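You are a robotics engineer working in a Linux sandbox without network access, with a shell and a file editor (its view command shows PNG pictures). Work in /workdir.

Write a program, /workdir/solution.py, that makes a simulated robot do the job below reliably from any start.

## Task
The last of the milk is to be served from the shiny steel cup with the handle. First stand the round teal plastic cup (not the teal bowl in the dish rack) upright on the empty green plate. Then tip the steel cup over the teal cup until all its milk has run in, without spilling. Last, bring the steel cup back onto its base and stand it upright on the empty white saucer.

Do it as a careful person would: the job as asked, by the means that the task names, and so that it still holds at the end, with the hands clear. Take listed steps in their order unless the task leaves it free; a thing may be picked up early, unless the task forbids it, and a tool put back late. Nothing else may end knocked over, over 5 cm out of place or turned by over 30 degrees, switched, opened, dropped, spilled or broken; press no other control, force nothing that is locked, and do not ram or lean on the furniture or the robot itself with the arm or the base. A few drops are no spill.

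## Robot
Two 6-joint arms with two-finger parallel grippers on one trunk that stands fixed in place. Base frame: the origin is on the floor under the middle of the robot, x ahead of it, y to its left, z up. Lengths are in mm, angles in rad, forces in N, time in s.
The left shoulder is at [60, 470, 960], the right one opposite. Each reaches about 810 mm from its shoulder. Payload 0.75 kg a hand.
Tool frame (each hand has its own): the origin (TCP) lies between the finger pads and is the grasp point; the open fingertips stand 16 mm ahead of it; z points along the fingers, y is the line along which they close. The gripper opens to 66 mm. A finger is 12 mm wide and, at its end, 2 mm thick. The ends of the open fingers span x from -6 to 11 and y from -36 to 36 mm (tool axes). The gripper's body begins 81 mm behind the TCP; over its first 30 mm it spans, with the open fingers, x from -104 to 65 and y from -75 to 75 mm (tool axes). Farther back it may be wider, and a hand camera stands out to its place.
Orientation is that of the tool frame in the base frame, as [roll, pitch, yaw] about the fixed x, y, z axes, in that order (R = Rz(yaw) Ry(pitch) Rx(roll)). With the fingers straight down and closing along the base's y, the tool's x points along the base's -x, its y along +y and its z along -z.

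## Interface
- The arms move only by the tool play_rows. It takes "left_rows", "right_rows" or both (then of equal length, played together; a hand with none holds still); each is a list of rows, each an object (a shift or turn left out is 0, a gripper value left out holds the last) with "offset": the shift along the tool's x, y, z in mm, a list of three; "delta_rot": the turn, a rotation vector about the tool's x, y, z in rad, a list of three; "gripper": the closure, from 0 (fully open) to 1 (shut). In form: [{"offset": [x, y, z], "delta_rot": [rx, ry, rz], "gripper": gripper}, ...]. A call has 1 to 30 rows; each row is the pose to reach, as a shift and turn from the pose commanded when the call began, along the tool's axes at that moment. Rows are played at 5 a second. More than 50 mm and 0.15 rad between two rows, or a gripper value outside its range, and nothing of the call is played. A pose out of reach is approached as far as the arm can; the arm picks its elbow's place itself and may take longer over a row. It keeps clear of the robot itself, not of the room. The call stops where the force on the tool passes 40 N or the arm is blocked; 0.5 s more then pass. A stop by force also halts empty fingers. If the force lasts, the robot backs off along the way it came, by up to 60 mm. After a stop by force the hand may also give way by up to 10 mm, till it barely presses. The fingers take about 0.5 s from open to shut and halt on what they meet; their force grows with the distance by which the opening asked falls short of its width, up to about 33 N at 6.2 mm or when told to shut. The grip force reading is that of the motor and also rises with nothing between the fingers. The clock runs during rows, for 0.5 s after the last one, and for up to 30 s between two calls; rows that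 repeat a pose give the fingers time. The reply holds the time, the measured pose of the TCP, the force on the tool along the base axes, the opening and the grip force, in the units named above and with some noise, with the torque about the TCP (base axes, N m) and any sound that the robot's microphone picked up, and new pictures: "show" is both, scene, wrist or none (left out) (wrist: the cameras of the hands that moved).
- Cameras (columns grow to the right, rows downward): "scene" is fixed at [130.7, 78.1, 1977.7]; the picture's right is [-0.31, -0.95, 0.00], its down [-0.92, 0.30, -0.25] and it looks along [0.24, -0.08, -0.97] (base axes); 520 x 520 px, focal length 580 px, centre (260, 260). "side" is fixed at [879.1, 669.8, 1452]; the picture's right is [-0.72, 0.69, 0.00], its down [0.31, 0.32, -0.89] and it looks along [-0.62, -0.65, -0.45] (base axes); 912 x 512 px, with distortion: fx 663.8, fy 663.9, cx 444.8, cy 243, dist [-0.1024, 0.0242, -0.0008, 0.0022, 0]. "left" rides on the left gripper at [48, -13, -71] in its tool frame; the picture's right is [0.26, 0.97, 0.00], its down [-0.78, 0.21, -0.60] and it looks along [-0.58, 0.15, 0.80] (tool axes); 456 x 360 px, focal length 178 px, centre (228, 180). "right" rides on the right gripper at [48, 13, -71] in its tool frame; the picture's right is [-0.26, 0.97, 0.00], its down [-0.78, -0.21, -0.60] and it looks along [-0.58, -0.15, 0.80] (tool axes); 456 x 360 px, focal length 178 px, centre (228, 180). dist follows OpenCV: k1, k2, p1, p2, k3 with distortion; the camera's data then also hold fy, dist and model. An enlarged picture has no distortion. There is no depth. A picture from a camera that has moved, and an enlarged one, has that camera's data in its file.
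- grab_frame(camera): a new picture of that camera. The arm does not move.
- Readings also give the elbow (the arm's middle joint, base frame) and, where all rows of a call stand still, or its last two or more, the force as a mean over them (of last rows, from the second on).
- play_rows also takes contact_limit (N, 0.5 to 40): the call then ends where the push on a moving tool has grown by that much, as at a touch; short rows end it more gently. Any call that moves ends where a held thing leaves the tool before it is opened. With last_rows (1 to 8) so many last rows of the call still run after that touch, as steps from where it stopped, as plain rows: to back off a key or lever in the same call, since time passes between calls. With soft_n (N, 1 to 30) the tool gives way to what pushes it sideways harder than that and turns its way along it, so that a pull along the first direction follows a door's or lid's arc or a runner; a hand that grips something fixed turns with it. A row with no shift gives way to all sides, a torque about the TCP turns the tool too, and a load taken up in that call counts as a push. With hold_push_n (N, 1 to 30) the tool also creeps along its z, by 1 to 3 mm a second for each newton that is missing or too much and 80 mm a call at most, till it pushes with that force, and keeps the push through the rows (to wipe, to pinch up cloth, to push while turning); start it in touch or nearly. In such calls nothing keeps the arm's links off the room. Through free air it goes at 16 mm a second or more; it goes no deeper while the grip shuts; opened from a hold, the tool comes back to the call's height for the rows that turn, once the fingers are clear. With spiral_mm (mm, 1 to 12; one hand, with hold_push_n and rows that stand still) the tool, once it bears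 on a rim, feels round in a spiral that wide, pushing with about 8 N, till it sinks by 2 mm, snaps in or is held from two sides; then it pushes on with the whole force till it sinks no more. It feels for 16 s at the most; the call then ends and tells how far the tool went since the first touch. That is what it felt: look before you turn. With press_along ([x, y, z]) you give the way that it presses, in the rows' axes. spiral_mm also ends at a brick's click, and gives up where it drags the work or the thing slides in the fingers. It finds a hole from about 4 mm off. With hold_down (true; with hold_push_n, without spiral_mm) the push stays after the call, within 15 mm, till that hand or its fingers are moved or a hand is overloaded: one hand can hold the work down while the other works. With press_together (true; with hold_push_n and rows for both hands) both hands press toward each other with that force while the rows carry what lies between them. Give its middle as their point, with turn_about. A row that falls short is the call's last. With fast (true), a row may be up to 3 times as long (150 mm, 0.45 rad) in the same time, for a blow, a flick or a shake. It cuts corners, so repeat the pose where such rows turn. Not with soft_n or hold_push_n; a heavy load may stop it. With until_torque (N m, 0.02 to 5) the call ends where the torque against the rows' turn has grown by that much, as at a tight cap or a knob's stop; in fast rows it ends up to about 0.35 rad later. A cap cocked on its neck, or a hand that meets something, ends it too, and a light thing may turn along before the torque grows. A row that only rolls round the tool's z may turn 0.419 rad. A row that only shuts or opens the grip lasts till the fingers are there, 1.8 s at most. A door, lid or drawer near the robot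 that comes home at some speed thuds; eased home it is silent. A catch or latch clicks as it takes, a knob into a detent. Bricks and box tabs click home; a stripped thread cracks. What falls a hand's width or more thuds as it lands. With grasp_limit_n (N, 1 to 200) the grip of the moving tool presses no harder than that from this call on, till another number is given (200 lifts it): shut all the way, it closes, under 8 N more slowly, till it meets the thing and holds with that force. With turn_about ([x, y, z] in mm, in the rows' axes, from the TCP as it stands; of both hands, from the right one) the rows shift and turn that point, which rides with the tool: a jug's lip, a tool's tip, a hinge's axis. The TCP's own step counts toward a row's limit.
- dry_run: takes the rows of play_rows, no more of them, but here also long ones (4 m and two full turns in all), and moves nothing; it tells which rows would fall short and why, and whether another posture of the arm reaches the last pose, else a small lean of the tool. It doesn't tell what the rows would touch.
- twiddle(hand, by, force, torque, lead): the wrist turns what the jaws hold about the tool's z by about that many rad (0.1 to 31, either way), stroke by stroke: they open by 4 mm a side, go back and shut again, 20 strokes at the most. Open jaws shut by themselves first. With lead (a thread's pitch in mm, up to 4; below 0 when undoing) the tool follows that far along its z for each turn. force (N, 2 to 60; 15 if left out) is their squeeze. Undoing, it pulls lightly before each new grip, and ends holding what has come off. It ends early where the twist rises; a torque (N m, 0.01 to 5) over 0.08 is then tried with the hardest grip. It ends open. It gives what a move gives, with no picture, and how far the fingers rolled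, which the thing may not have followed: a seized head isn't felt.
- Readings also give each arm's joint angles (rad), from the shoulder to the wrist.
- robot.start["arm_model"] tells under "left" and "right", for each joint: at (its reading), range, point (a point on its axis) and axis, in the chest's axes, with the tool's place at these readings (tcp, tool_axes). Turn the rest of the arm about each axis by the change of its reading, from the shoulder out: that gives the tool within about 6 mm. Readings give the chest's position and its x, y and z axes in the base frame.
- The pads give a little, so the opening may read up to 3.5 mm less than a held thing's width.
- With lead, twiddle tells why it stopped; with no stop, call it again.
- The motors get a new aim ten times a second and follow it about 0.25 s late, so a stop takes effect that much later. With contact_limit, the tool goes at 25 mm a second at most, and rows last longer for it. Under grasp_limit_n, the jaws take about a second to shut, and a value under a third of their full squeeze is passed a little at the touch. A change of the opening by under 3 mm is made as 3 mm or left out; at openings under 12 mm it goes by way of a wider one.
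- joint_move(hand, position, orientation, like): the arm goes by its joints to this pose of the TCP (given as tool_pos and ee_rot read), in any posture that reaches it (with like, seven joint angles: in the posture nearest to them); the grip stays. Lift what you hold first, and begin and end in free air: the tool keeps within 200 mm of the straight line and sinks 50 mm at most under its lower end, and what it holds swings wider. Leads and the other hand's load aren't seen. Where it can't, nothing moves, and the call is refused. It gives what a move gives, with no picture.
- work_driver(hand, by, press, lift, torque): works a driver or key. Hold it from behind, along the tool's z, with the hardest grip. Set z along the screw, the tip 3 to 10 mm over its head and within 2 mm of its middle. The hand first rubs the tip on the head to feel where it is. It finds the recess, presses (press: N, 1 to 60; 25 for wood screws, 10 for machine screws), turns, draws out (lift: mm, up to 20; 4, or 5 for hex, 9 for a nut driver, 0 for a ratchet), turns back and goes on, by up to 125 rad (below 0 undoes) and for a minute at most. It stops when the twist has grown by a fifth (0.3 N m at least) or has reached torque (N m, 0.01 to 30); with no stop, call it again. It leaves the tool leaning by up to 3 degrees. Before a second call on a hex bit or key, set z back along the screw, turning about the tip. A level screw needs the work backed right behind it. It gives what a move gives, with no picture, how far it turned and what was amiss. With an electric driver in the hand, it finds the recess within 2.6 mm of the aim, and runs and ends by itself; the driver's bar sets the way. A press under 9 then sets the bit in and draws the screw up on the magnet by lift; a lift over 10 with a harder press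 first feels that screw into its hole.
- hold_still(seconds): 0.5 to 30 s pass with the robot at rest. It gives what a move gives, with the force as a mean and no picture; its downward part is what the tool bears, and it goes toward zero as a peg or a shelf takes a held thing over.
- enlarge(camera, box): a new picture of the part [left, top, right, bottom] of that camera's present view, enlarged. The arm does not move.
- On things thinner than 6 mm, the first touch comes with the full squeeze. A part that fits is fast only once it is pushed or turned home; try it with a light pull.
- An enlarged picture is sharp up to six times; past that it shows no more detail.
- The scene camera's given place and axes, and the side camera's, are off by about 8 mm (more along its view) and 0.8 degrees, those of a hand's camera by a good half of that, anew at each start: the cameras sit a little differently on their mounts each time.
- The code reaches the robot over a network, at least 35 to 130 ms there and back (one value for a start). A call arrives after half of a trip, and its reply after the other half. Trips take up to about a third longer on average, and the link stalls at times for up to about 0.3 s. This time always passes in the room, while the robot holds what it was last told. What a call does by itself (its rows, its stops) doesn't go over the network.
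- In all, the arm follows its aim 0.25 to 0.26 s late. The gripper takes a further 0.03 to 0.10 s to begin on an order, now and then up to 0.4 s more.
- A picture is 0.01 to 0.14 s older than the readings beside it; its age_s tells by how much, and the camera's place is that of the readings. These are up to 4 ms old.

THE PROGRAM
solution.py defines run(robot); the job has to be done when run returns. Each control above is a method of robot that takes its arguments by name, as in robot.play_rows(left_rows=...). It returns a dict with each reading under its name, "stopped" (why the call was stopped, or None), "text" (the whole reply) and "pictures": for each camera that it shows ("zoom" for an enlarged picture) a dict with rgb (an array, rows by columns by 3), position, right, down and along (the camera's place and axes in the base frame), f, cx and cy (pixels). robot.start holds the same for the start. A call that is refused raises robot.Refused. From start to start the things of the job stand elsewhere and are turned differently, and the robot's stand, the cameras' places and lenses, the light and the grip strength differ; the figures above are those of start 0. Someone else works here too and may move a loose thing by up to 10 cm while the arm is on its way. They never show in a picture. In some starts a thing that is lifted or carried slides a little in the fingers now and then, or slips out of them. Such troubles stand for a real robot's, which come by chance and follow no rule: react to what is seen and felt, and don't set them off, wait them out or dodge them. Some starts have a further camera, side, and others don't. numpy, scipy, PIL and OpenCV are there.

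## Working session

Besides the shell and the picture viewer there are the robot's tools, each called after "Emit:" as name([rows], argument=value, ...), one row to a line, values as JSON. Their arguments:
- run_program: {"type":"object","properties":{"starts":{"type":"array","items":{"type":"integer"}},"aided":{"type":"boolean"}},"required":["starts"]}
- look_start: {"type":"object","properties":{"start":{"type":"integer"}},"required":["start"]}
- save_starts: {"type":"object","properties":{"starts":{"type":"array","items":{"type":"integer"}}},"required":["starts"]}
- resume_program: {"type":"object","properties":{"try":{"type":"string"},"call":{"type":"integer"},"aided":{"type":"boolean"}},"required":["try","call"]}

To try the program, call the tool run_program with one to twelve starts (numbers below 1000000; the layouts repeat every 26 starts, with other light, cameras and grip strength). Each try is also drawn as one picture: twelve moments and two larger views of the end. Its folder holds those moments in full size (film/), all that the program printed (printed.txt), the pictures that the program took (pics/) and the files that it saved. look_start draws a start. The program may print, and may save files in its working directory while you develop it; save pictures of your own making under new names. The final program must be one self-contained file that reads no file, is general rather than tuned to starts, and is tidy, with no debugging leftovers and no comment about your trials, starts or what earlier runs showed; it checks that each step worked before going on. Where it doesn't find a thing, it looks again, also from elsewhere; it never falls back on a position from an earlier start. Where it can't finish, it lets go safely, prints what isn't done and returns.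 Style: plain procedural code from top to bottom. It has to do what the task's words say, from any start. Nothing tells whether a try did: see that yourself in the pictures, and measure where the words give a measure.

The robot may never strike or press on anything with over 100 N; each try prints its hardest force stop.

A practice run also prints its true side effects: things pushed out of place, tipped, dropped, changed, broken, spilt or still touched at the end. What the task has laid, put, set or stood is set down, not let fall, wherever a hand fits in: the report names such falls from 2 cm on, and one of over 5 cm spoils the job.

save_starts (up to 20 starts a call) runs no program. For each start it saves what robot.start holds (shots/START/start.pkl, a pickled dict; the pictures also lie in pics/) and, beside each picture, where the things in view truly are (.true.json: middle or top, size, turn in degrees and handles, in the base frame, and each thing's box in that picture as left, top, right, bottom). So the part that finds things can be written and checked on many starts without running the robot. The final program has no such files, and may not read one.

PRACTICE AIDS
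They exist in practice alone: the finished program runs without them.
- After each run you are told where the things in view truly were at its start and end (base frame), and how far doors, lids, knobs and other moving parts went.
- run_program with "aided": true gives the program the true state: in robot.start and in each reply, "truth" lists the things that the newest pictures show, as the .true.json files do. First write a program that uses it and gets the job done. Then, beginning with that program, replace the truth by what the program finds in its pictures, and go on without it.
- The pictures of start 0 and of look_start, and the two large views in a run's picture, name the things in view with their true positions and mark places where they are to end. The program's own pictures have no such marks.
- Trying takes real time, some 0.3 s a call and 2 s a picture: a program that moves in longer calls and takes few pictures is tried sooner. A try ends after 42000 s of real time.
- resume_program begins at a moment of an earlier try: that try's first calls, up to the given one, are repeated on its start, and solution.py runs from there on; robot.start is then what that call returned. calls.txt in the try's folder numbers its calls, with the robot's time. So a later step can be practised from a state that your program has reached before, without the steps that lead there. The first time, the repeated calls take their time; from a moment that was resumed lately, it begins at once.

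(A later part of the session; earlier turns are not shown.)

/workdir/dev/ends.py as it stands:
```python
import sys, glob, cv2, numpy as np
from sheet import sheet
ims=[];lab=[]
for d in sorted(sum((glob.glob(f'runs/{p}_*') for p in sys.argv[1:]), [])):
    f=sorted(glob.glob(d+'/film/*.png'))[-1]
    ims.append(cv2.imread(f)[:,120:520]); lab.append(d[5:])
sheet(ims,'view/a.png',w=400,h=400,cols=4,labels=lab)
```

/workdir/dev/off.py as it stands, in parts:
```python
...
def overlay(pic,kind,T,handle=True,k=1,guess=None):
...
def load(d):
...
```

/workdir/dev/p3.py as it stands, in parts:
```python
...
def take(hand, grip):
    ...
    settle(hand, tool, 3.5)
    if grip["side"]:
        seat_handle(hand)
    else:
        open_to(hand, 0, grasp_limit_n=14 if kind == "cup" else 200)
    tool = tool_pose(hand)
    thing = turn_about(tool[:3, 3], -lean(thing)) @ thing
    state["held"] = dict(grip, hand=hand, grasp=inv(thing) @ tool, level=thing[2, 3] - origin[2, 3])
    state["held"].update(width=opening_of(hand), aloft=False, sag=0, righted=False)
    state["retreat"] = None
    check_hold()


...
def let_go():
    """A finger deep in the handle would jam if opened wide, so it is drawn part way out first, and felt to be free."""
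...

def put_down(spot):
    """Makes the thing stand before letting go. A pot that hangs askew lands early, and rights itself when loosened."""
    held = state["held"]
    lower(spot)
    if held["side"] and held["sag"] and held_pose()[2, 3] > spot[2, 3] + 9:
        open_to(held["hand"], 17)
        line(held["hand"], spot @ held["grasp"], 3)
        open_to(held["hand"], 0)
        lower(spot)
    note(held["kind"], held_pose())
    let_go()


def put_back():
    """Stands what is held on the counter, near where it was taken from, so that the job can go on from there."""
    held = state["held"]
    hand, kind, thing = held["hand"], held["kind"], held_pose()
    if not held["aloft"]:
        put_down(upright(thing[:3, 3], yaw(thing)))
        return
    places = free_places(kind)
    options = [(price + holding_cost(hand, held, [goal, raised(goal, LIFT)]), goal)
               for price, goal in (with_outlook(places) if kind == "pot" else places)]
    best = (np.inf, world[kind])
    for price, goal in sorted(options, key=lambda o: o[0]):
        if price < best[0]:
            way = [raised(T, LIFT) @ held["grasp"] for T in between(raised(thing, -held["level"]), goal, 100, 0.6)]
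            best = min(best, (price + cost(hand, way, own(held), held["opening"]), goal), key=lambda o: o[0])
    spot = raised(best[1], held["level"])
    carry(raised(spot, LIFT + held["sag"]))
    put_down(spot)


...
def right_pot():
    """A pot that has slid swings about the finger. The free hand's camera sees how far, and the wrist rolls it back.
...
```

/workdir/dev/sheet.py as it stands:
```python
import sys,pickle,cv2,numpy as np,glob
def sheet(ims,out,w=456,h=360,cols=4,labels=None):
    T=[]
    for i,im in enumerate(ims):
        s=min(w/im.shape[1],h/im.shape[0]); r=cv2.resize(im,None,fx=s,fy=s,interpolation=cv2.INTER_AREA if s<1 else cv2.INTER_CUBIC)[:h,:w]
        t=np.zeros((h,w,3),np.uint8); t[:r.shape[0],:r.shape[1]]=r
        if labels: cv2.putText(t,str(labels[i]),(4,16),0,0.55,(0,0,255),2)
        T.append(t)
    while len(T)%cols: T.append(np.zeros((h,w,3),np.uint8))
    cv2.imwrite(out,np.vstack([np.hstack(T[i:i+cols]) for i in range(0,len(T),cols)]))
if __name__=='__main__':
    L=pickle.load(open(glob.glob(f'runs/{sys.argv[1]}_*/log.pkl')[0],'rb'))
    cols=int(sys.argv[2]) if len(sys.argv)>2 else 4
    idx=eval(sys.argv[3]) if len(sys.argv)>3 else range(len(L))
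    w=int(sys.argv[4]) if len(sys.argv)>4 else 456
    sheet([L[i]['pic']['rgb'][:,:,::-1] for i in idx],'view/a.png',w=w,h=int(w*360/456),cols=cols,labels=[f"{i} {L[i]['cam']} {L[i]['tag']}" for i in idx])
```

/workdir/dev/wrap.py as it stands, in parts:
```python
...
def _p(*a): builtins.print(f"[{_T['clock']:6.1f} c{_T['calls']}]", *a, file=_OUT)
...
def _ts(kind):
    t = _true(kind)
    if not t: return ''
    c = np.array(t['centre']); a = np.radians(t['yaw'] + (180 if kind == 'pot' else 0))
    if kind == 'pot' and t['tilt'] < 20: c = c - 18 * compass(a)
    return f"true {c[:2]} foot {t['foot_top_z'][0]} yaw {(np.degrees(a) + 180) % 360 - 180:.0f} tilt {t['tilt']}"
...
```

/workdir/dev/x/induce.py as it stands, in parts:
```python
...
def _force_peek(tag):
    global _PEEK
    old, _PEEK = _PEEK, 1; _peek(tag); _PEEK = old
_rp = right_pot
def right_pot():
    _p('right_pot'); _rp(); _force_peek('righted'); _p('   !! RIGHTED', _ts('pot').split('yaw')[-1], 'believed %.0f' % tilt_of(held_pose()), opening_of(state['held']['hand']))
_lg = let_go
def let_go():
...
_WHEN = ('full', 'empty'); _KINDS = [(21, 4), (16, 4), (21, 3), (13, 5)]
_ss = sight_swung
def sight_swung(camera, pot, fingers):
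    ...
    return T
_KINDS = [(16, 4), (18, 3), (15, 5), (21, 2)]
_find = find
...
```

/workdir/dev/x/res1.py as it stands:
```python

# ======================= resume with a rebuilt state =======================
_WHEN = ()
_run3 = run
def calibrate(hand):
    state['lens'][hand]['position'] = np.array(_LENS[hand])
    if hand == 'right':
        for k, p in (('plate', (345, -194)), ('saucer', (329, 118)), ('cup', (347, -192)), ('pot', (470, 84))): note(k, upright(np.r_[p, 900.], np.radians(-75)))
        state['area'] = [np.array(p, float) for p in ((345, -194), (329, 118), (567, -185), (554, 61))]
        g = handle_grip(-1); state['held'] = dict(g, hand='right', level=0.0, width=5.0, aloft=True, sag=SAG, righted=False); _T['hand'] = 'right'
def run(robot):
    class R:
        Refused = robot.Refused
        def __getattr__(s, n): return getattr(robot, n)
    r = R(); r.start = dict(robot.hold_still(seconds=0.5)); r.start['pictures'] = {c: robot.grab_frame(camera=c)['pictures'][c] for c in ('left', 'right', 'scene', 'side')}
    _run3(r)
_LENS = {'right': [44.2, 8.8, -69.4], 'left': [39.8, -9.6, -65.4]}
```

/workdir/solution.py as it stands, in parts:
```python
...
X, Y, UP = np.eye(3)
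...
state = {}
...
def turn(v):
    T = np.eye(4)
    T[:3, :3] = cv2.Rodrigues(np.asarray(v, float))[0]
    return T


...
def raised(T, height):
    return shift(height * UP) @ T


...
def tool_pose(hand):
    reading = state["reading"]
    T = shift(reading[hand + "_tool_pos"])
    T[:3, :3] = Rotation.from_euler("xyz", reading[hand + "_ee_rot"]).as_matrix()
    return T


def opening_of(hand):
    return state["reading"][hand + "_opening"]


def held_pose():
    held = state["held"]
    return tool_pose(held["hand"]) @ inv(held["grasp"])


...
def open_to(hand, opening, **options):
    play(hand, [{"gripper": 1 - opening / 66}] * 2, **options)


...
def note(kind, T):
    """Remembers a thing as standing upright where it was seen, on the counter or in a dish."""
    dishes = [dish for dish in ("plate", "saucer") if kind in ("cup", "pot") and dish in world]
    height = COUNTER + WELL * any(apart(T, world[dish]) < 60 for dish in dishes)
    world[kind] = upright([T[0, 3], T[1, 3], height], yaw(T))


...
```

```bash
cd /workdir && sed -n 260,443p dev/p2.py; cat dev/mk.sh; cat runs/061_start52020/printed.txt; sed -n 120,175p runs/061_start52020/calls.txt | cut -c1-150
```

```text
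    T = best_near(kind, guess, picture, reach, turned, tilt, 2.0 if kind == "cup" and not turned else tilt / 2)
    if kind == "pot" and not turned and quality(kind, T, picture, False) > 0.25:
        handled = with_handle(T, picture)
        if handled is None:
            return 0.0, T
        T = best_near(kind, handled, picture, 5, True, 0.03, 0.12)
    return quality(kind, T, picture, True) * (1 if coloured(kind, T, picture) else 0.7), T


def portrait(camera, kind, T, margin, behind):
    """An enlarged picture of a thing. behind: None, or the kind and pose of another thing that hides part of it."""
    picture = snap(camera, middle(kind, T), SHAPES[kind]["size"] + margin)
    if picture is not None and behind is not None:
        blot(picture, at(behind[1], skin(behind[0], 24)))
    return picture


def sight(camera, kind, guess, reach, turned=False, tilt=0.06, behind=None, strict=1.0):
    """The pose of a thing near a guess as this camera sees it, or None. After a miss, a hand's camera asks less."""
    if camera != "scene":
        strict = min(strict, max(1 - 0.06 * state["missed"].count(kind), 0.8))
    picture = portrait(camera, kind, guess, reach, behind)
    score, T = (0, None) if picture is None else fit(kind, guess, picture, reach, turned, tilt)
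    return T if score > SHAPES[kind]["sure"] * strict else None


def sight_swung(camera, pot, fingers):
    """The pose of a pot that may have swung far about the fingers on its handle, or None."""
    point = fingers - 30 * UP
    picture = snap(camera, point, 150)
    shifts, found = shifts_round(point, picture, 70), []
    for swing in np.radians(range(-90, 31, 10)):
        for aside in (-0.45, -0.22, 0, 0.22, 0.45):
            T = pot @ turn(aside * X) @ turn(swing * Y)
            starts = likely("pot", shift(point - middle("pot", T)) @ T, picture, shifts, 2, False)
            found += [refine("pot", start, picture, False, 15, 0.15, 0.01) for _, start in starts]
    found.sort(key=lambda T: quality("pot", T, picture, False))
    found = [best_near("pot", T, picture, 6, False, 0.15, 0.01) for T in found[-8:]]
    score, T = max(((quality("pot", T, picture, False), T) for T in found), key=lambda f: f[0])
    return T @ turn(bearing(at(inv(T), fingers)) * UP) if score > 1.1 * SHAPES["pot"]["sure"] else None


def still_there(camera, kind, T, behind):
    picture = portrait(camera, kind, T, 6, behind)
    return picture is not None and fit(kind, T, picture, 4, True, 0.02)[0] > 0.5 * SHAPES[kind]["sure"]


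def search(camera, kind, low, high):
    """Looks for an upright thing anywhere between two corners on the counter; its pose or None."""
    picture = snap(camera, np.r_[(low + high) / 2, COUNTER])
    tile, heights = (160, [0]) if camera == "scene" else (70, [-22, 0, 22])
    found = []
    for x in np.arange(low[0] + tile / 2, high[0] + tile / 2, tile):
        for y in np.arange(low[1] + tile / 2, high[1] + tile / 2, tile):
            T = upright([x, y, COUNTER])
            scale = pixels_per_mm(picture, T[:3, 3])
            if scale < 2 and visible(picture, project(picture, at(T, circle(0.6 * tile, 30, n=8)))).any():
                grid = np.arange(-tile / 2, tile / 2, max(2.0, 1.1 / scale))
                shifts = np.stack(np.meshgrid(grid, grid, heights), -1).reshape(-1, 3)
                found += likely(kind, T, picture, shifts, 3, False)
    tried = []
    for score, T in sorted(found, key=lambda f: -f[0])[:25]:
        if len(tried) < 4 and score > 0.12 and coloured(kind, T, picture) and all(apart(T, t) > 30 for t in tried):
            tried.append(T)
            T = sight(camera, kind, T, 20, tilt=0.03 if camera == "scene" else 0.06)
            if T is not None:
                return T
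    return None


def search_round(hand, kind, spot, reach):
    return search(hand, kind, np.maximum(spot - reach, WORK_AREA[0]), np.minimum(spot + reach, WORK_AREA[1]))


def calibrate(hand):
    """Finds where the hand's camera truly sits, from its fingertips, seen against two different backgrounds."""
    box = [95, 75, 361, 285]
    travel(hand, shift([380, SIDE[hand] * 350, 1110]) @ pointing(-0.4 * SIDE[hand], 1.45))
    first = state["robot"].enlarge(camera=hand, box=box)["pictures"]["zoom"]
    park(hand)
    view = moved_camera(state["robot"].enlarge(camera=hand, box=box)["pictures"]["zoom"], inv(tool_pose(hand)))
    bright = cv2.GaussianBlur(np.maximum(first["rgb"], view["rgb"]).max(2).astype(np.float32), (0, 0), 0.7)
    rows, columns = np.indices(bright.shape)
    A, b, half = np.zeros((3, 3)), np.zeros(3), opening_of(hand) / 2
    for s in (-1, 1):
        tip, beyond = project(view, np.array([[11, s * (half + 1), 16], [12, s * (half + 0.5), 16]]))
        near = np.hypot(columns - tip[0], rows - tip[1]) < 0.3 * view["f"]
        dark, light = np.percentile(bright[near], [4, 70])
        blob = ((bright < dark + 0.35 * (light - dark)) & near).astype(np.uint8)
        blob = cv2.morphologyEx(blob, cv2.MORPH_OPEN, np.ones((3, 3)))
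        count, labels, stats, _ = cv2.connectedComponentsWithStats(blob)
        if count < 2:
            return
        finger = np.argwhere(labels == 1 + np.argmax(stats[1:, 4]))[:, ::-1]
        out = finger @ unit(beyond - tip)
        u, v = (finger[out > out.max() - 1].mean(0) - [view["cx"], view["cy"]]) / view["f"]
        ray = unit(view["along"] + u * view["right"] + v * view["down"])
        across = np.eye(3) - np.outer(ray, ray)
        A, b = A + across, b + across @ [7.7, s * (half + 0.45), 16.2]
    position = np.linalg.solve(A, b)
    if np.linalg.norm(position - view["position"]) < 30:
        state["lens"][hand]["position"] = position


# ---------------------------------------------------------------- knowing where things are

def note(kind, T):
    """Remembers a thing as standing upright where it was seen, on the counter or in a dish."""
    dishes = [dish for dish in ("plate", "saucer") if kind in ("cup", "pot") and dish in world]
    height = COUNTER + WELL * any(apart(T, world[dish]) < 60 for dish in dishes)
    world[kind] = upright([T[0, 3], T[1, 3], height], yaw(T))


def looking(hand, heading, pitch, point, distance):
    """The tool pose from which its camera sees a point at that distance, between the fingers."""
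    ray = distance * unit(np.array([-0.21, 0.13 * SIDE[hand], 0.97]))
    return shift(point) @ pointing(heading, pitch) @ shift(-ray - state["lens"][hand]["position"])


def overlook(hands, point, distance):
    """Brings the camera of one of these hands steeply over a point, and tells which."""
    options = []
    for hand in hands:
        for pitch in np.arange(0.5, 1.25, 0.1):
            tool = looking(hand, bearing(point - SHOULDER[hand]), pitch, point, distance)
            far = np.linalg.norm(point - SHOULDER[hand]) / 500
            options.append((cost(hand, [tool], opening=66.0) - 2 * pitch + far, (hand, tool)))
    choice = cheapest(options)[1]
    if choice is None:
        raise Trouble("no hand's camera can be brought over the place")
    travel(*choice)
    return choice[0]


def align_scene(kind, T):
    """Shifts the scene camera till it sees a thing about where a hand's camera does, and returns that shift."""
    state["aligned"] = True
    hand = overlook(SIDE, middle(kind, T), 260)
    seen = sight(hand, kind, upright(np.r_[T[:2, 3], COUNTER], yaw(T)), 45)
    park(hand)
    if seen is None or apart(seen, T) > 45 or not still_there("scene", kind, T, None):
        return np.eye(4)
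    correction = shift((seen[:3, 3] - T[:3, 3]) * [0.75, 0.75, 0])
    state["lens"]["scene"] = moved_camera(lens("scene"), correction)
    return correction


def find(kind):
    """Looks for a thing where it last was, then all over the scene picture, then with the hands' cameras."""
    doubted = state["missed"].count(kind) % 3 == 2 and kind not in state["stood"]
    strict = 1.0 if kind == "pot" and not state["poured"] else 0.9
    T = sight("scene", kind, world[kind], 25, tilt=0.03, strict=strict) if kind in world and not doubted else None
    if T is None and not doubted:
        T = search("scene", kind, *WORK_AREA)
    if T is not None:
        ray = middle(kind, T) - lens("scene")["position"]
        T = shift(ray * (COUNTER + WELL / 2 - T[2, 3]) / ray[2]) @ T
        if not state["aligned"]:
            T = align_scene(kind, T) @ T
    spots = [world[kind][:2, 3]] if kind in world else []
    for spot in spots + [(600, 100), (600, -200), (380, 220), (380, -220), (700, 150), (700, -300)]:
        if T is None:
            hand = overlook(SIDE, np.r_[spot, COUNTER + 30], 310)
            T = search_round(hand, kind, np.array(spot), 210)
            park(hand)
    if T is None:
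        state["missed"].append(kind)
        raise Trouble(f"the {NAMES[kind]} is not to be seen standing on the counter")
    note(kind, T)


def stands_on(kind, dish):
    """Whether a thing is in its dish. Two cameras may differ a little, so one that saw both at once counts too."""
    leeway = LEEWAY[kind] + 12 * (kind in state["stood"])
    return kind in world and dish in world and apart(world[kind], world[dish]) < leeway


def milk_in_cup():
    """Whether the teal cup is white inside, as far as the scene camera sees into it."""
    picture = portrait("scene", "cup", world["cup"], 10, None)
    uv = project(picture, at(world["cup"], np.vstack([circle(r, 20) for r in (6, 12, 18)])))
    red, green, _ = sample(picture["rgb"], uv)[visible(picture, uv)].T
    return np.sum(red > 0.75 * green) >= len(red) / 3

#!/bin/bash
# usage: mk.sh PEEK VERBOSE
cd /workdir
cat dev/p1.py dev/p2.py dev/p3.py > dev/prog.py
( cat dev/prog.py; echo; echo "_PEEK=${1:-0}; _VERBOSE=${2:-0}"; cat dev/wrap.py ) > solution.py
python3 -c "import ast;ast.parse(open('solution.py').read())"
Trying again, because the steel cup is not where it was
Trying again, because the steel cup has slid in the fingers
Trying again, because the steel cup is not to be seen standing on the counter
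Trying again, because the steel cup is not to be seen standing on the counter
Trying again, because the steel cup is not where it was
Trying again, because the steel cup is not to be seen standing on the counter
Trying again, because the steel cup is not where it was
Trying again, because the steel cup is not to be seen standing on the counter
Trying again, because the steel cup is not where it was
Trying again, because the steel cup is not where it was
Trying again, because the steel cup is not to be seen standing on the counter
Trying again, because the steel cup is not where it was
Trying again, because the steel cup is not where it was
Not done: the milk is not poured; the steel cup does not stand on the saucer
120 187.4 s play_rows
121 189.0 s play_rows
122 190.9 s play_rows
123 192.5 s play_rows
124 194.1 s play_rows
125 195.7 s play_rows
126 197.3 s play_rows
127 198.9 s play_rows
128 200.3 s play_rows
129 204.1 s play_rows
130 205.1 s play_rows
131 207.6 s play_rows
132 209.1 s play_rows
133 210.7 s play_rows
134 212.3 s play_rows
135 216.1 s play_rows
136 217.9 s play_rows
137 219.1 s play_rows
138 219.9 s play_rows
139 220.7 s play_rows
140 221.5 s play_rows
141 222.3 s play_rows
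142 223.1 s play_rows
143 223.9 s play_rows
144 224.7 s play_rows
145 225.4 s play_rows
146 226.2 s play_rows
147 227.0 s play_rows
148 227.8 s play_rows
149 228.6 s play_rows
150 229.4 s play_rows
151 230.2 s play_rows
152 231.0 s play_rows
153 231.8 s play_rows
154 232.6 s play_rows
155 233.4 s play_rows
156 234.2 s play_rows
157 235.0 s play_rows
158 236.4 s play_rows
159 238.2 s play_rows
160 239.4 s play_rows
161 240.4 s play_rows
162 241.1 s play_rows
163 242.0 s play_rows
164 242.7 s play_rows
165 243.5 s play_rows
166 244.3 s play_rows
167 246.3 s play_rows
168 247.3 s play_rows
169 248.5 s play_rows
170 249.7 s play_rows
171 251.1 s play_rows
172 252.9 s play_rows
173 254.1 s play_rows
174 255.7 s play_rows
175 257.9 s play_rows
```

```bash
cd /workdir && mkdir -p dev/old && for k in 1 2 3; do cp dev/p$k.py dev/old/p${k}_vision.py; cp dev/p${k}_c11.py dev/p$k.py; done
python3 - <<'E'
s=open('dev/p3.py').read()
old=s[s.index('def put_down(spot):'):s.index('def put_back():')]
new='''def right_pot(spot):
    """A pot that has slid in the fingers swings down about them, and the farther it has, the earlier it lands.

    The wrist rolls it back by the least swing that would explain the landing, and it is lowered again.
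    """
    held = state["held"]
    for _ in range(3):
        early = held_pose()[2, 3] - spot[2, 3]
        if early < 20:
            return
        roll = turn(-held["side"] * min(early / 70, 0.6) * UP)
        line(held["hand"], raised(tool_pose(held["hand"]), 8), 3)
        line(held["hand"], tool_pose(held["hand"]) @ roll, 3, 0.04)
        held["grasp"] = held["grasp"] @ roll
        lower(spot)


def put_down(spot):
    """Makes the thing stand before letting go. A pot that hangs a little askew rights itself when loosened."""
    held = state["held"]
    lower(spot)
    if held["side"] and held["sag"]:
        right_pot(spot)
        if held_pose()[2, 3] > spot[2, 3] + 9:
            open_to(held["hand"], 17)
            line(held["hand"], spot @ held["grasp"], 3)
            open_to(held["hand"], 0)
            lower(spot)
    note(held["kind"], held_pose())
    let_go()


'''
open('dev/p3.py','w').write(s.replace(old,new))
s=open('dev/x/induce.py').read()
a=s.index('_rp = right_pot'); b=s.index('_lg = let_go')
s=s[:a]+'''_lw = lower
def lower(spot):
    sag = state['held']['sag']
    if sag: _force_peek('before lower'); a = _ts('pot').split('yaw')[-1]
    n = len(_STEPS); _lw(spot)
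    if sag: _force_peek('after lower'); _p('   !! LOWER', a, '->', _ts('pot').split('yaw')[-1], 'early %.0f' % (held_pose()[2, 3] - spot[2, 3]), 'opening', opening_of(state['held']['hand']), 'z', _STEPS[n:])
_STEPS = []
_ln = line
def line(hand, *a):
    _ln(hand, *a)
    if sys._getframe(1).f_code.co_name == 'lower': _STEPS.append(round(float(held_pose()[2, 3] - 900), 1))
'''+s[b:]
a=s.index('_ss = sight_swung'); b=s.index('_KINDS = [(16, 4), (18, 3)')
s=s[:a]+s[b:]
open('dev/x/induce.py','w').write(s)
E
sed -i 's/, righted=False//' dev/x/res1.py
dev/mk.sh 0 0; cat dev/x/induce.py dev/x/res1.py >> solution.py; cat dev/wrap.py | head -120; python3 -c "import ast;ast.parse(open('solution.py').read())"
```

```text
# ======================= dev wrapper =======================
import builtins, pickle, sys, time, traceback
_OUT = open('out.txt', 'w', buffering=1); _LOG = []; _T = {'truth': None, 'clock': 0, 'calls': 0, 'pics': 0}
_TN = {'cup': 'plastic cup', 'plate': 'bread plate', 'saucer': 'saucer', 'pot': 'milk pot'}
np.set_printoptions(precision=1, suppress=True, linewidth=200)
def _p(*a): builtins.print(f"[{_T['clock']:6.1f} c{_T['calls']}]", *a, file=_OUT)
def print(*a): _p('PRINT', *a); builtins.print(*a)
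def _true(kind):
    for t in _T['truth'] or []:
        if t['name'] == _TN[kind]: return t
def _ts(kind):
    t = _true(kind)
    if not t: return ''
    c = np.array(t['centre']); a = np.radians(t['yaw'] + (180 if kind == 'pot' else 0))
    if kind == 'pot' and t['tilt'] < 20: c = c - 18 * compass(a)
    return f"true {c[:2]} foot {t['foot_top_z'][0]} yaw {(np.degrees(a) + 180) % 360 - 180:.0f} tilt {t['tilt']}"
def _ps(T): return 'None' if T is None else f"{T[:3, 3]} yaw {np.degrees(yaw(T)):.0f} lean {np.degrees(lean(T))[:2]}"
class _Robot:
    def __init__(s, r): s.r = r; s.start = r.start; s.Refused = r.Refused
    def __getattr__(s, name):
        def call(**k):
            _T['calls'] += 1
            r = getattr(s.r, name)(**k)
            _T['clock'] = r.get('clock', _T['clock'])
            if r.get('truth') is not None and r.get('pictures'):
                tr = r['truth']; _T['truth'] = tr['things'] if isinstance(tr, dict) else tr
            if name in ('play_rows', 'hold_still'):
                h = 'left' if 'left_rows' in k else 'right'
                extra = [l for l in r['text'].split('\n') if any(w in l.lower() for w in ('sound', 'heard', 'short', 'stopp', 'slip', 'left the'))]
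                if r['stopped'] or extra: _p('   !!', r['stopped'], extra)
                if state['held'] and r[state['held']['hand'] + '_grasp_force'] < (7 if state['held']['kind'] == 'cup' else 15): _p('   ~~ weak grip', r[state['held']['hand'] + '_grasp_force'], r[state['held']['hand'] + '_opening'])
                if name == 'play_rows' and k[h + '_rows'][0].get('gripper') == 1: _p('   shut', r[h + '_opening'])
                if _VERBOSE and name == 'play_rows':
                    _p('    ', h, len(k[h + '_rows']), np.array(r[h + '_tool_pos']), 'F', np.array(r[h + '_ft_force']), 'o', r[h + '_opening'], 'q', np.degrees(np.array(r[h + '_joint angles']))[[0, 1, 3, 4, 5, 6]])
            return r
        return call
_fit = fit
def fit(kind, guess, picture, *a):
    t = time.process_time(); score, T = _fit(kind, guess, picture, *a)
    stack = [f.name for f in traceback.extract_stack()[-7:-1] if not f.name.startswith('_') and f.name not in ('sight', 'call', 'run')]
    pic = {k: v for k, v in picture.items() if isinstance(k, str)}; pic['mask'] = pic['mask'].astype(np.uint8)
    _LOG.append(dict(pic=pic, cam=_T['cam'], kind=kind, guess=guess, args=a, T=T, score=score, tag=stack[-1], truth=_T['truth'], clock=_T['clock'], read={k: v for k, v in state['reading'].items() if k not in ('pictures', 'text', 'arm_model', 'truth')}))
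    _p(f"  #{len(_LOG) - 1} {stack[-1]} {_T['cam']} {kind} {score:.2f} {_ps(T)} moved {T[:3, 3] - guess[:3, 3]} {_ts(kind)}")
    return score, T
_snap = snap
def snap(camera, *a):
    _T['cam'] = camera; _T['pics'] += 1
    return _snap(camera, *a)
def _trace(name, show=lambda *a: '', after=lambda r, *a: None):
    f = globals()[name]
    def _g(*a, **k):
        try: _p(name, show(*a))
        except Exception as e: _p(name, 'LOGERR', repr(e))
        r = f(*a, **k)
        try: s = after(r, *a)
        except Exception as e: s = 'LOGERR ' + repr(e)
        if s: _p('  ->', s)
        return r
    globals()[name] = _g
def _peek(tag):
    if not _PEEK: return
    cam = 'side' if 'side' in _T['cams'] else 'scene'
    p = _T['cams'][cam]; p = dict(p, f=p.get('f', p.get('fx')))
    c = held_pose()[:3, 3] + 30 * held_pose()[:3, 2] if state['held'] else tool_pose(_T['hand'])[:3, 3]
    uv = project(p, c); r = 130 * pixels_per_mm(p, c); H, W = p['rgb'].shape[:2]
    box = [int(np.clip(uv[0] - r, 0, W - 30)), int(np.clip(uv[1] - r, 0, H - 30)), int(np.clip(uv[0] + r, 30, W)), int(np.clip(uv[1] + r, 30, H))]
    pic = state['robot'].enlarge(camera=cam, box=box)['pictures']['zoom']
    _LOG.append(dict(pic=pic, cam=cam, kind=None, tag=tag, truth=_T['truth'], clock=_T['clock']))
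    _p(f"  #{len(_LOG) - 1} peek {tag}", _ts(state['held']['kind']) if state['held'] else '', '| held', _ps(held_pose()) if state['held'] else '')
def _own(h):
    if not _PEEK: return
    pic = state['robot'].enlarge(camera=h, box=[114, 70, 342, 250])['pictures']['zoom']
    _LOG.append(dict(pic=pic, cam=h, kind=None, tag='own %.1f' % opening_of(h), truth=_T['truth'], clock=_T['clock']))
_trace('calibrate', lambda h: h, lambda r, h: str(state['lens'][h]['position']))
_trace('take', lambda h, g: (_T.update(hand=h), f"{h} {g['kind']} side={g.get('side')} q={np.degrees(inverse(h, world[g['kind']] @ g['grasp']))}")[1],
       lambda r, h, g: (_peek('taken'), _own(h), f"opening {opening_of(h)} level {state['held']['level']:.1f} grasp off {(inv(g['grasp']) @ state['held']['grasp'])[:3, 3]}")[2])
_trace('carry', _ps, lambda r, g: (_peek('carried'), f"{_ps(held_pose())} opening {opening_of(state['held']['hand'])}")[1])
_trace('slide', _ps, lambda r, g: (_peek('slid'), f"{_ps(held_pose())} opening {opening_of(state['held']['hand'])}")[1])
_trace('put_down', _ps, lambda r, s: _peek('put'))
_trace('let_go', lambda: (_peek('letgo'), _ps(held_pose()))[1])
_trace('guide', lambda *a: '', lambda r, *a: f"place {r} held {_ps(held_pose())}")
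_trace('post_watch', lambda *a: '', lambda r, *a: (lambda h: f"{h} {tool_pose(h)[:3, 3]} q={np.degrees(inverse(h, tool_pose(h)))}")(OTHER[state['held']['hand']]))
_trace('tip', lambda c, h, a, b, n: f'to {b}')
for _n in ('pour', 'clear_hands', 'overlook'): _trace(_n)
_trace('stand_on', lambda d: d)
def _dump():
    for e in _LOG:
        p = e['pic'] = dict(e['pic'])
        p['rgb'] = cv2.imencode('.jpg', p['rgb'], [cv2.IMWRITE_JPEG_QUALITY, 96, cv2.IMWRITE_JPEG_SAMPLING_FACTOR, cv2.IMWRITE_JPEG_SAMPLING_FACTOR_444])[1]
        if 'mask' in p: p['mask'] = cv2.imencode('.png', p['mask'].astype(np.uint8))[1]
    pickle.dump(_LOG, open('log.pkl', 'wb'))
_run = run
def run(robot):
    _T['cams'] = robot.start['pictures']
    try: _run(_Robot(robot))
    except Exception: _p(traceback.format_exc()); builtins.print('CRASH', traceback.format_exc()[-400:])
    finally:
        _p('end; pictures', _T['pics']); _dump()
```

Emit:
resume_program(try="061_start52020", call=130, aided=true)

```text
start 52020: the program ran to its end; ended at 269 s after 63 calls; force stops 0; side effects: milk pot tipped; spilled 41 ml or g; something was spilt; picture: runs/068_start52020/film.png
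truly, at the start (base frame, mm): plastic cup middle [567.0, -185.0, 925.0], turned -131.0 degrees; bread plate middle [345.0, -194.0, 911.0], turned -105.0 degrees; milk pot middle [554.0, 61.0, 942.0], turned -115.0 degrees; saucer middle [329.0, 118.0, 911.0], turned -151.0 degrees; pestle middle [620.0, 580.0, 970.0], turned -90.0 degrees; strawberry middle [625.0, 414.0, 917.0], turned -91.0 degrees; fruit dish middle [640.0, 410.0, 921.0], turned -90.0 degrees
truly, at the end (base frame, mm): plastic cup middle [347.0, -192.0, 934.0], turned -115.0 degrees; bread plate middle [345.0, -194.0, 911.0], turned -105.0 degrees; milk pot middle [484.0, 5.0, 932.0], turned 49.0 degrees; saucer middle [329.0, 118.0, 911.0], turned -151.0 degrees; pestle middle [620.0, 580.0, 970.0], turned -90.0 degrees; strawberry middle [625.0, 414.0, 917.0], turned -91.0 degrees; fruit dish middle [640.0, 410.0, 921.0], turned -90.0 degrees; wiping cloth middle [564.0, 250.0, 901.0], its own corners [[516.0, 351.0, 901.0], [514.0, 153.0, 901.0], [519.0, 150.0, 903.0], [517.0, 349.0, 904.0]], 53% lying open; strawberry middle [657.0, 410.0, 920.0], turned -90.0 degrees
CRASH obot))
         ~~~~^^^^^^^^^^^^^^^
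  File "solution.py", line 1494, in run
    find(kind)
    ~~~~^^^^^^
  File "solution.py", line 1654, in find
    if t and t['tilt'] > 60 and not state['held']: raise SystemError('pot lies on its side: test over')
                                                   ^^^^^^^^^^^^^^^^^^^^^^^^^^^^^^^^^^^^^^^^^^^^^^^^^^^^
SystemError: pot lies on its side: test over
```

```bash
cd /workdir && grep -v "find scene" runs/068_start52020/out.txt | cut -c1-300 | head -40
```

```text
[   0.0 c0] clear_hands 
[ 207.6 c1]    shut 7.1
[ 207.6 c1] carry [458.4  40.5 962. ] yaw -75 lean [0. 0.]
[ 219.0 c6]   -> [457.8  40.8 962.5] yaw -75 lean [0. 0.] opening 7.1
[ 219.0 c6] put_down [458.4  40.5 900. ] yaw -75 lean [0. 0.]
[ 219.0 c7]   #0 peek before lower true [498.  10.] foot 926.0 yaw -122 tilt 58 | held [457.8  40.8 962.5] yaw -75 lean [0. 0.]
[ 235.3 c28]   #1 peek after lower true [500.  13.] foot 882.0 yaw -122 tilt 61 | held [459.8  41.7 912.2] yaw -75 lean [-0.2 -1. ]
[ 235.3 c28]    !! LOWER  -122 tilt 58 ->  -122 tilt 61 early 12 opening 6.2 z [50.7, 47.6, 44.9, 42.3, 38.8, 35.4, 32.7, 29.5, 26.6, 23.6, 20.8, 18.0, 15.1, 14.9, 14.4, 14.1, 14.0, 13.6, 13.6]
[ 236.8 c29]    ~~ weak grip 0.5 17.4
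[ 238.4 c30]    ~~ weak grip 0.1 16.7
[ 239.6 c31]    shut 5.9
[ 239.6 c32]   #2 peek before lower true [503.  20.] foot 879.0 yaw -131 tilt 74 | held [458.9  41.  905.3] yaw -75 lean [0.5 0.3]
[ 250.2 c46]   #3 peek after lower true [509.  19.] foot 892.0 yaw -138 tilt 75 | held [460.   40.9 876.3] yaw -75 lean [ 0.1 -0.9]
[ 250.2 c46]    !! LOWER  -131 tilt 74 ->  -138 tilt 75 early -24 opening 5.0 z [1.5, -3.3, -5.5, -8.8, -13.8, -15.5, -16.9, -19.6, -23.2, -24.0, -23.9, -23.7]
[ 250.2 c47]   #4 peek before letgo true [510.  19.] foot 892.0 yaw -138 tilt 75 | held [460.   40.9 876.3] yaw -75 lean [ 0.1 -0.9]
[ 250.2 c47] let_go [460.   40.9 876.3] yaw -75 lean [ 0.1 -0.9]
[ 260.4 c54]    shut 0.0
[ 263.8 c57]   #5 peek after letgo  | held 
[ 263.8 c57]    !! LETGO  -138 tilt 75 ->  -131 tilt 86
[ 268.9 c58] Traceback (most recent call last):
  File "solution.py", line 1609, in run
    try: _run(_Robot(robot))
         ~~~~^^^^^^^^^^^^^^^
  File "solution.py", line 1494, in run
    find(kind)
    ~~~~^^^^^^
  File "solution.py", line 1654, in find
    if t and t['tilt'] > 60 and not state['held']: raise SystemError('pot lies on its side: test over')
                                                   ^^^^^^^^^^^^^^^^^^^^^^^^^^^^^^^^^^^^^^^^^^^^^^^^^^^^
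SystemError: pot lies on its side: test over

[ 268.9 c58] end; pictures 0
```

View /workdir/runs/068_start52020/film.png

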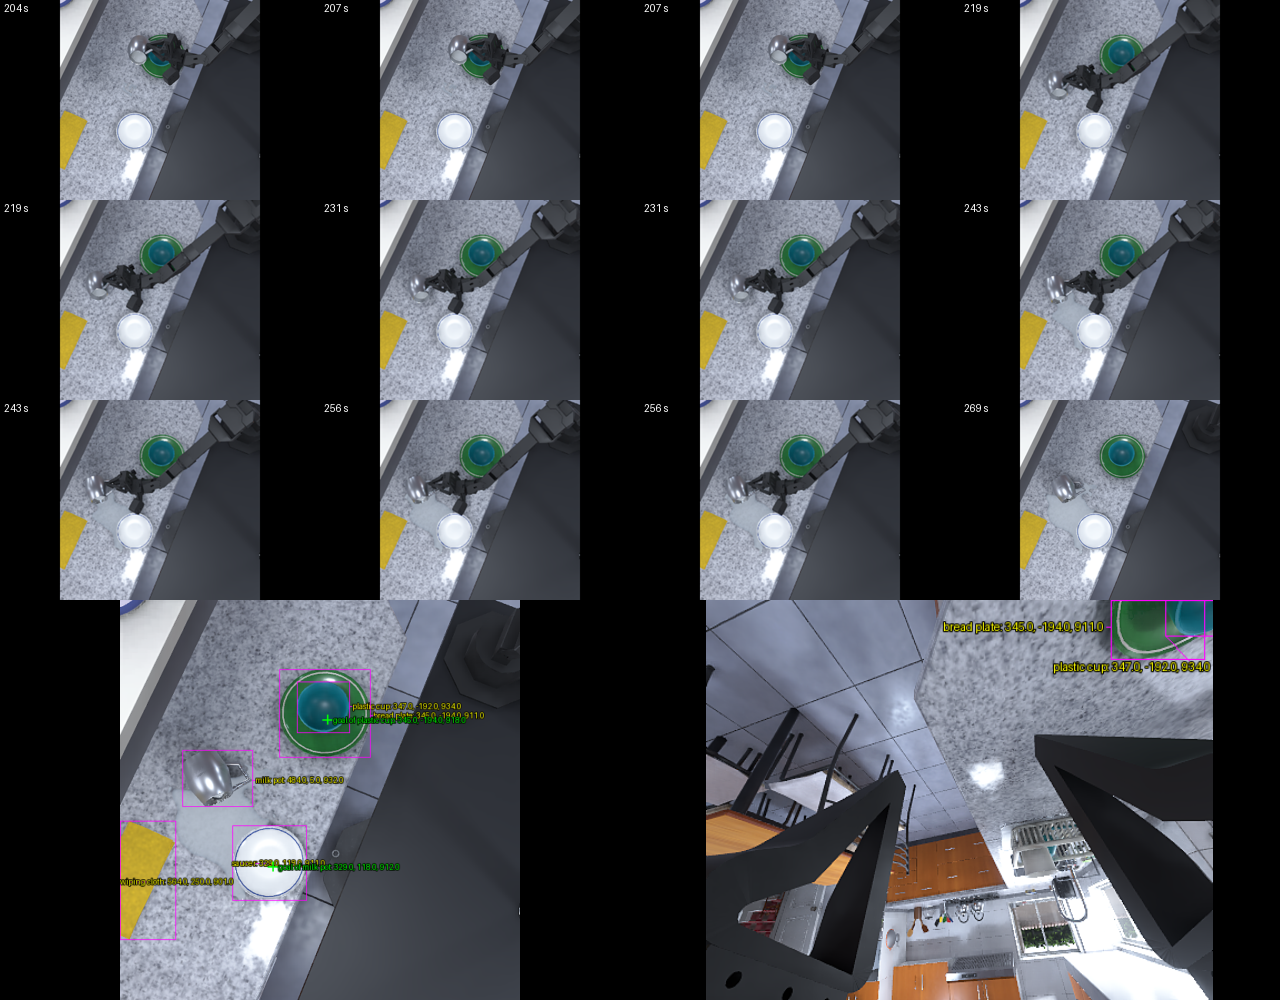

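```bash
cd /workdir && export OMP_NUM_THREADS=1 PYTHONPATH=$PYTHONPATH:dev && cat > dev/x/v1.py <<'E'
from off import *
from sheet import sheet
ims=[];lab=[]
L=load('068_start52020')
for i in (0,1,2): ims.append(L[i]['pic']['rgb']); lab.append('068 '+L[i]['tag'])
L=load('067_start52020')
for i in range(6):
    e=L[i]; ims.append(overlay(e['pic'],'pot',e['T'],handle=False) if e['T'] is not None else e['pic']['rgb']); lab.append('067 #%d'%i)
sheet(ims,'view/a.png',w=420,h=360,cols=3,labels=lab)
E
python3 dev/x/v1.py
```

```text
(no output)
```

View /workdir/view/a.png

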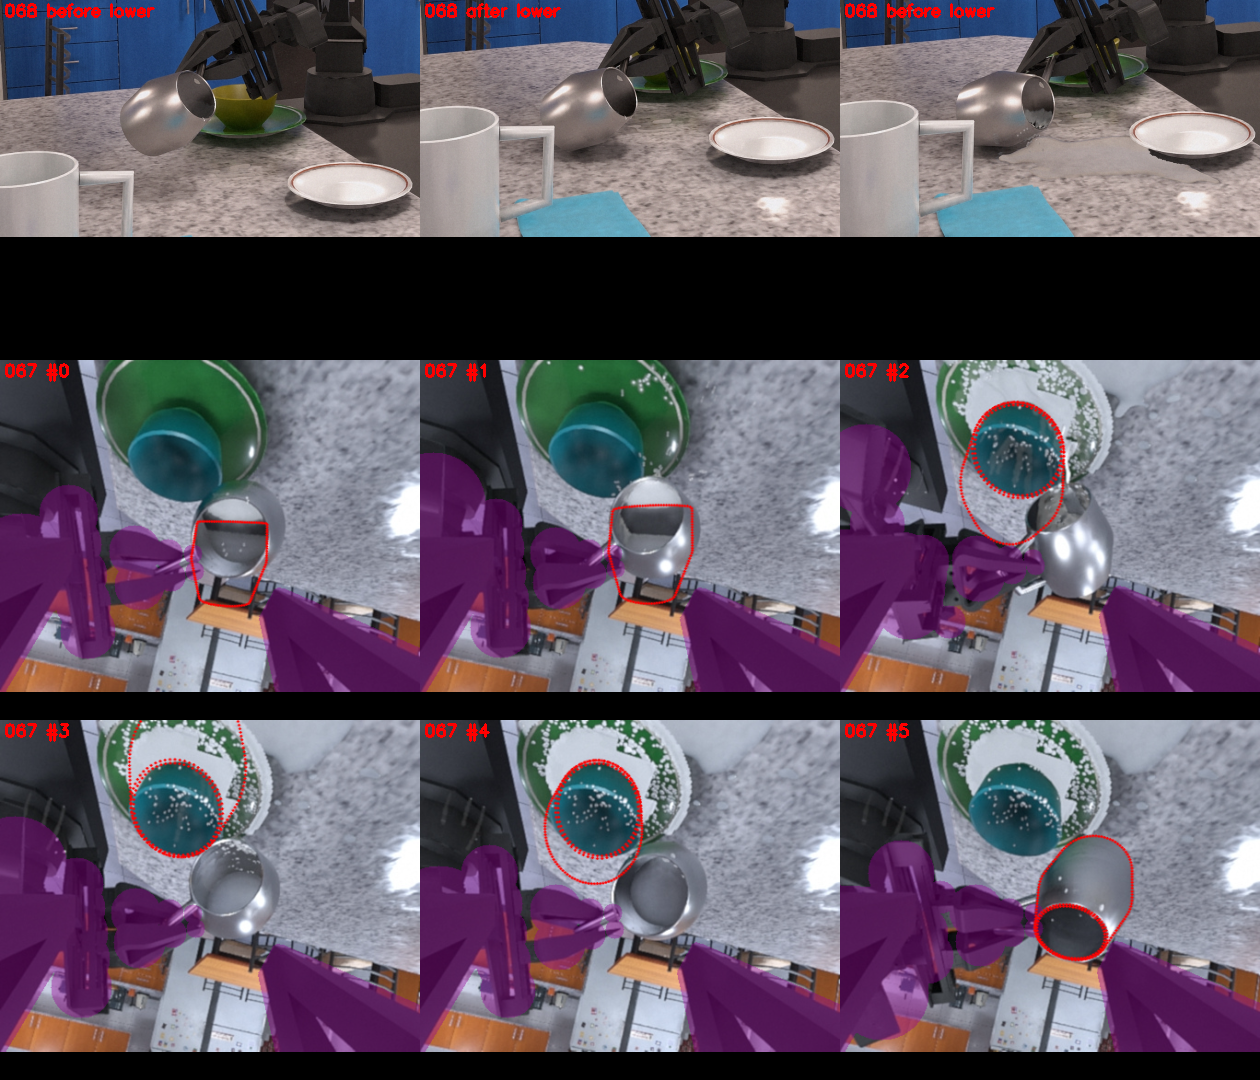

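```bash
cd /workdir && export OMP_NUM_THREADS=1 PYTHONPATH=$PYTHONPATH:dev && cp dev/p3.py dev/old/p3_touch.py && cp dev/p3_c11.py dev/p3.py && dev/mk.sh 0 0 && cmp dev/prog.py dev/prog_c11.py && cp dev/prog_c11.py solution.py && md5sum solution.py && python3 dev/ends.py 061; for d in runs/059* runs/060* runs/061*; do echo "$d: $(grep -v '^Done' $d/printed.txt | sed 's/Trying again, because //' | sort | uniq -c | tr -s ' ' | tr '\n' ';')"; done | cut -c6-230; cat runs/061_start52008/printed.txt
```

```text
f4d9e4af5b74f7959d947c1ffe2a637d  solution.py
059_start142: 
059_start152:  1 the teal cup is not where it was;
059_start155:  1 the right arm does not reach the white saucer; 1 the teal cup is not where it was;
059_start158: 
059_start161: 
059_start164:  1 the teal cup is not where it was;
059_start170:  1 the steel cup is not seen upright in the middle of the white saucer;
059_start172: 
059_start173: 
059_start174: 
059_start177:  1 the right arm does not reach the white saucer; 1 the teal cup is not where it was;
059_start179:  1 the teal cup does not stand as it did;
060_start1040: 
060_start1041: 
060_start1043: 
060_start1044:  1 the right arm does not reach the white saucer;
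060_start1046: 
060_start1047:  1 the teal cup is not where it was;
060_start1049: 
060_start1050:  1 the right arm does not reach the white saucer; 1 the steel cup is not where it was;
060_start1051: 
060_start1053:  1 the steel cup has turned in the fingers;
060_start1055:  1 the teal cup is not where it was;
060_start1059:  1 the right arm does not reach the white saucer;
061_start52002:  1 the steel cup is not where it was;
061_start52008: 
061_start52012: 
061_start52014: 
061_start52016:  1 the teal cup is not seen upright in the middle of the green plate;
061_start52017:  1 the teal cup is not where it was;
061_start52018:  1 the teal cup is not where it was;
061_start52020:  1 Not done: the milk is not poured; the steel cup does not stand on the saucer; 1 the steel cup has slid in the fingers; 5 the steel cup is not to be seen standing on the counter; 7 the steel cup is not where
061_start52022:  1 the looks at the steel cup do not agree; 1 the steel cup is not seen upright in the middle of the white saucer;
061_start52023: 
061_start52024: 
061_start52025:  1 the right arm does not reach the white saucer;
Done: the milk is in the teal cup on the green plate, and the steel cup stands on the saucer.
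```

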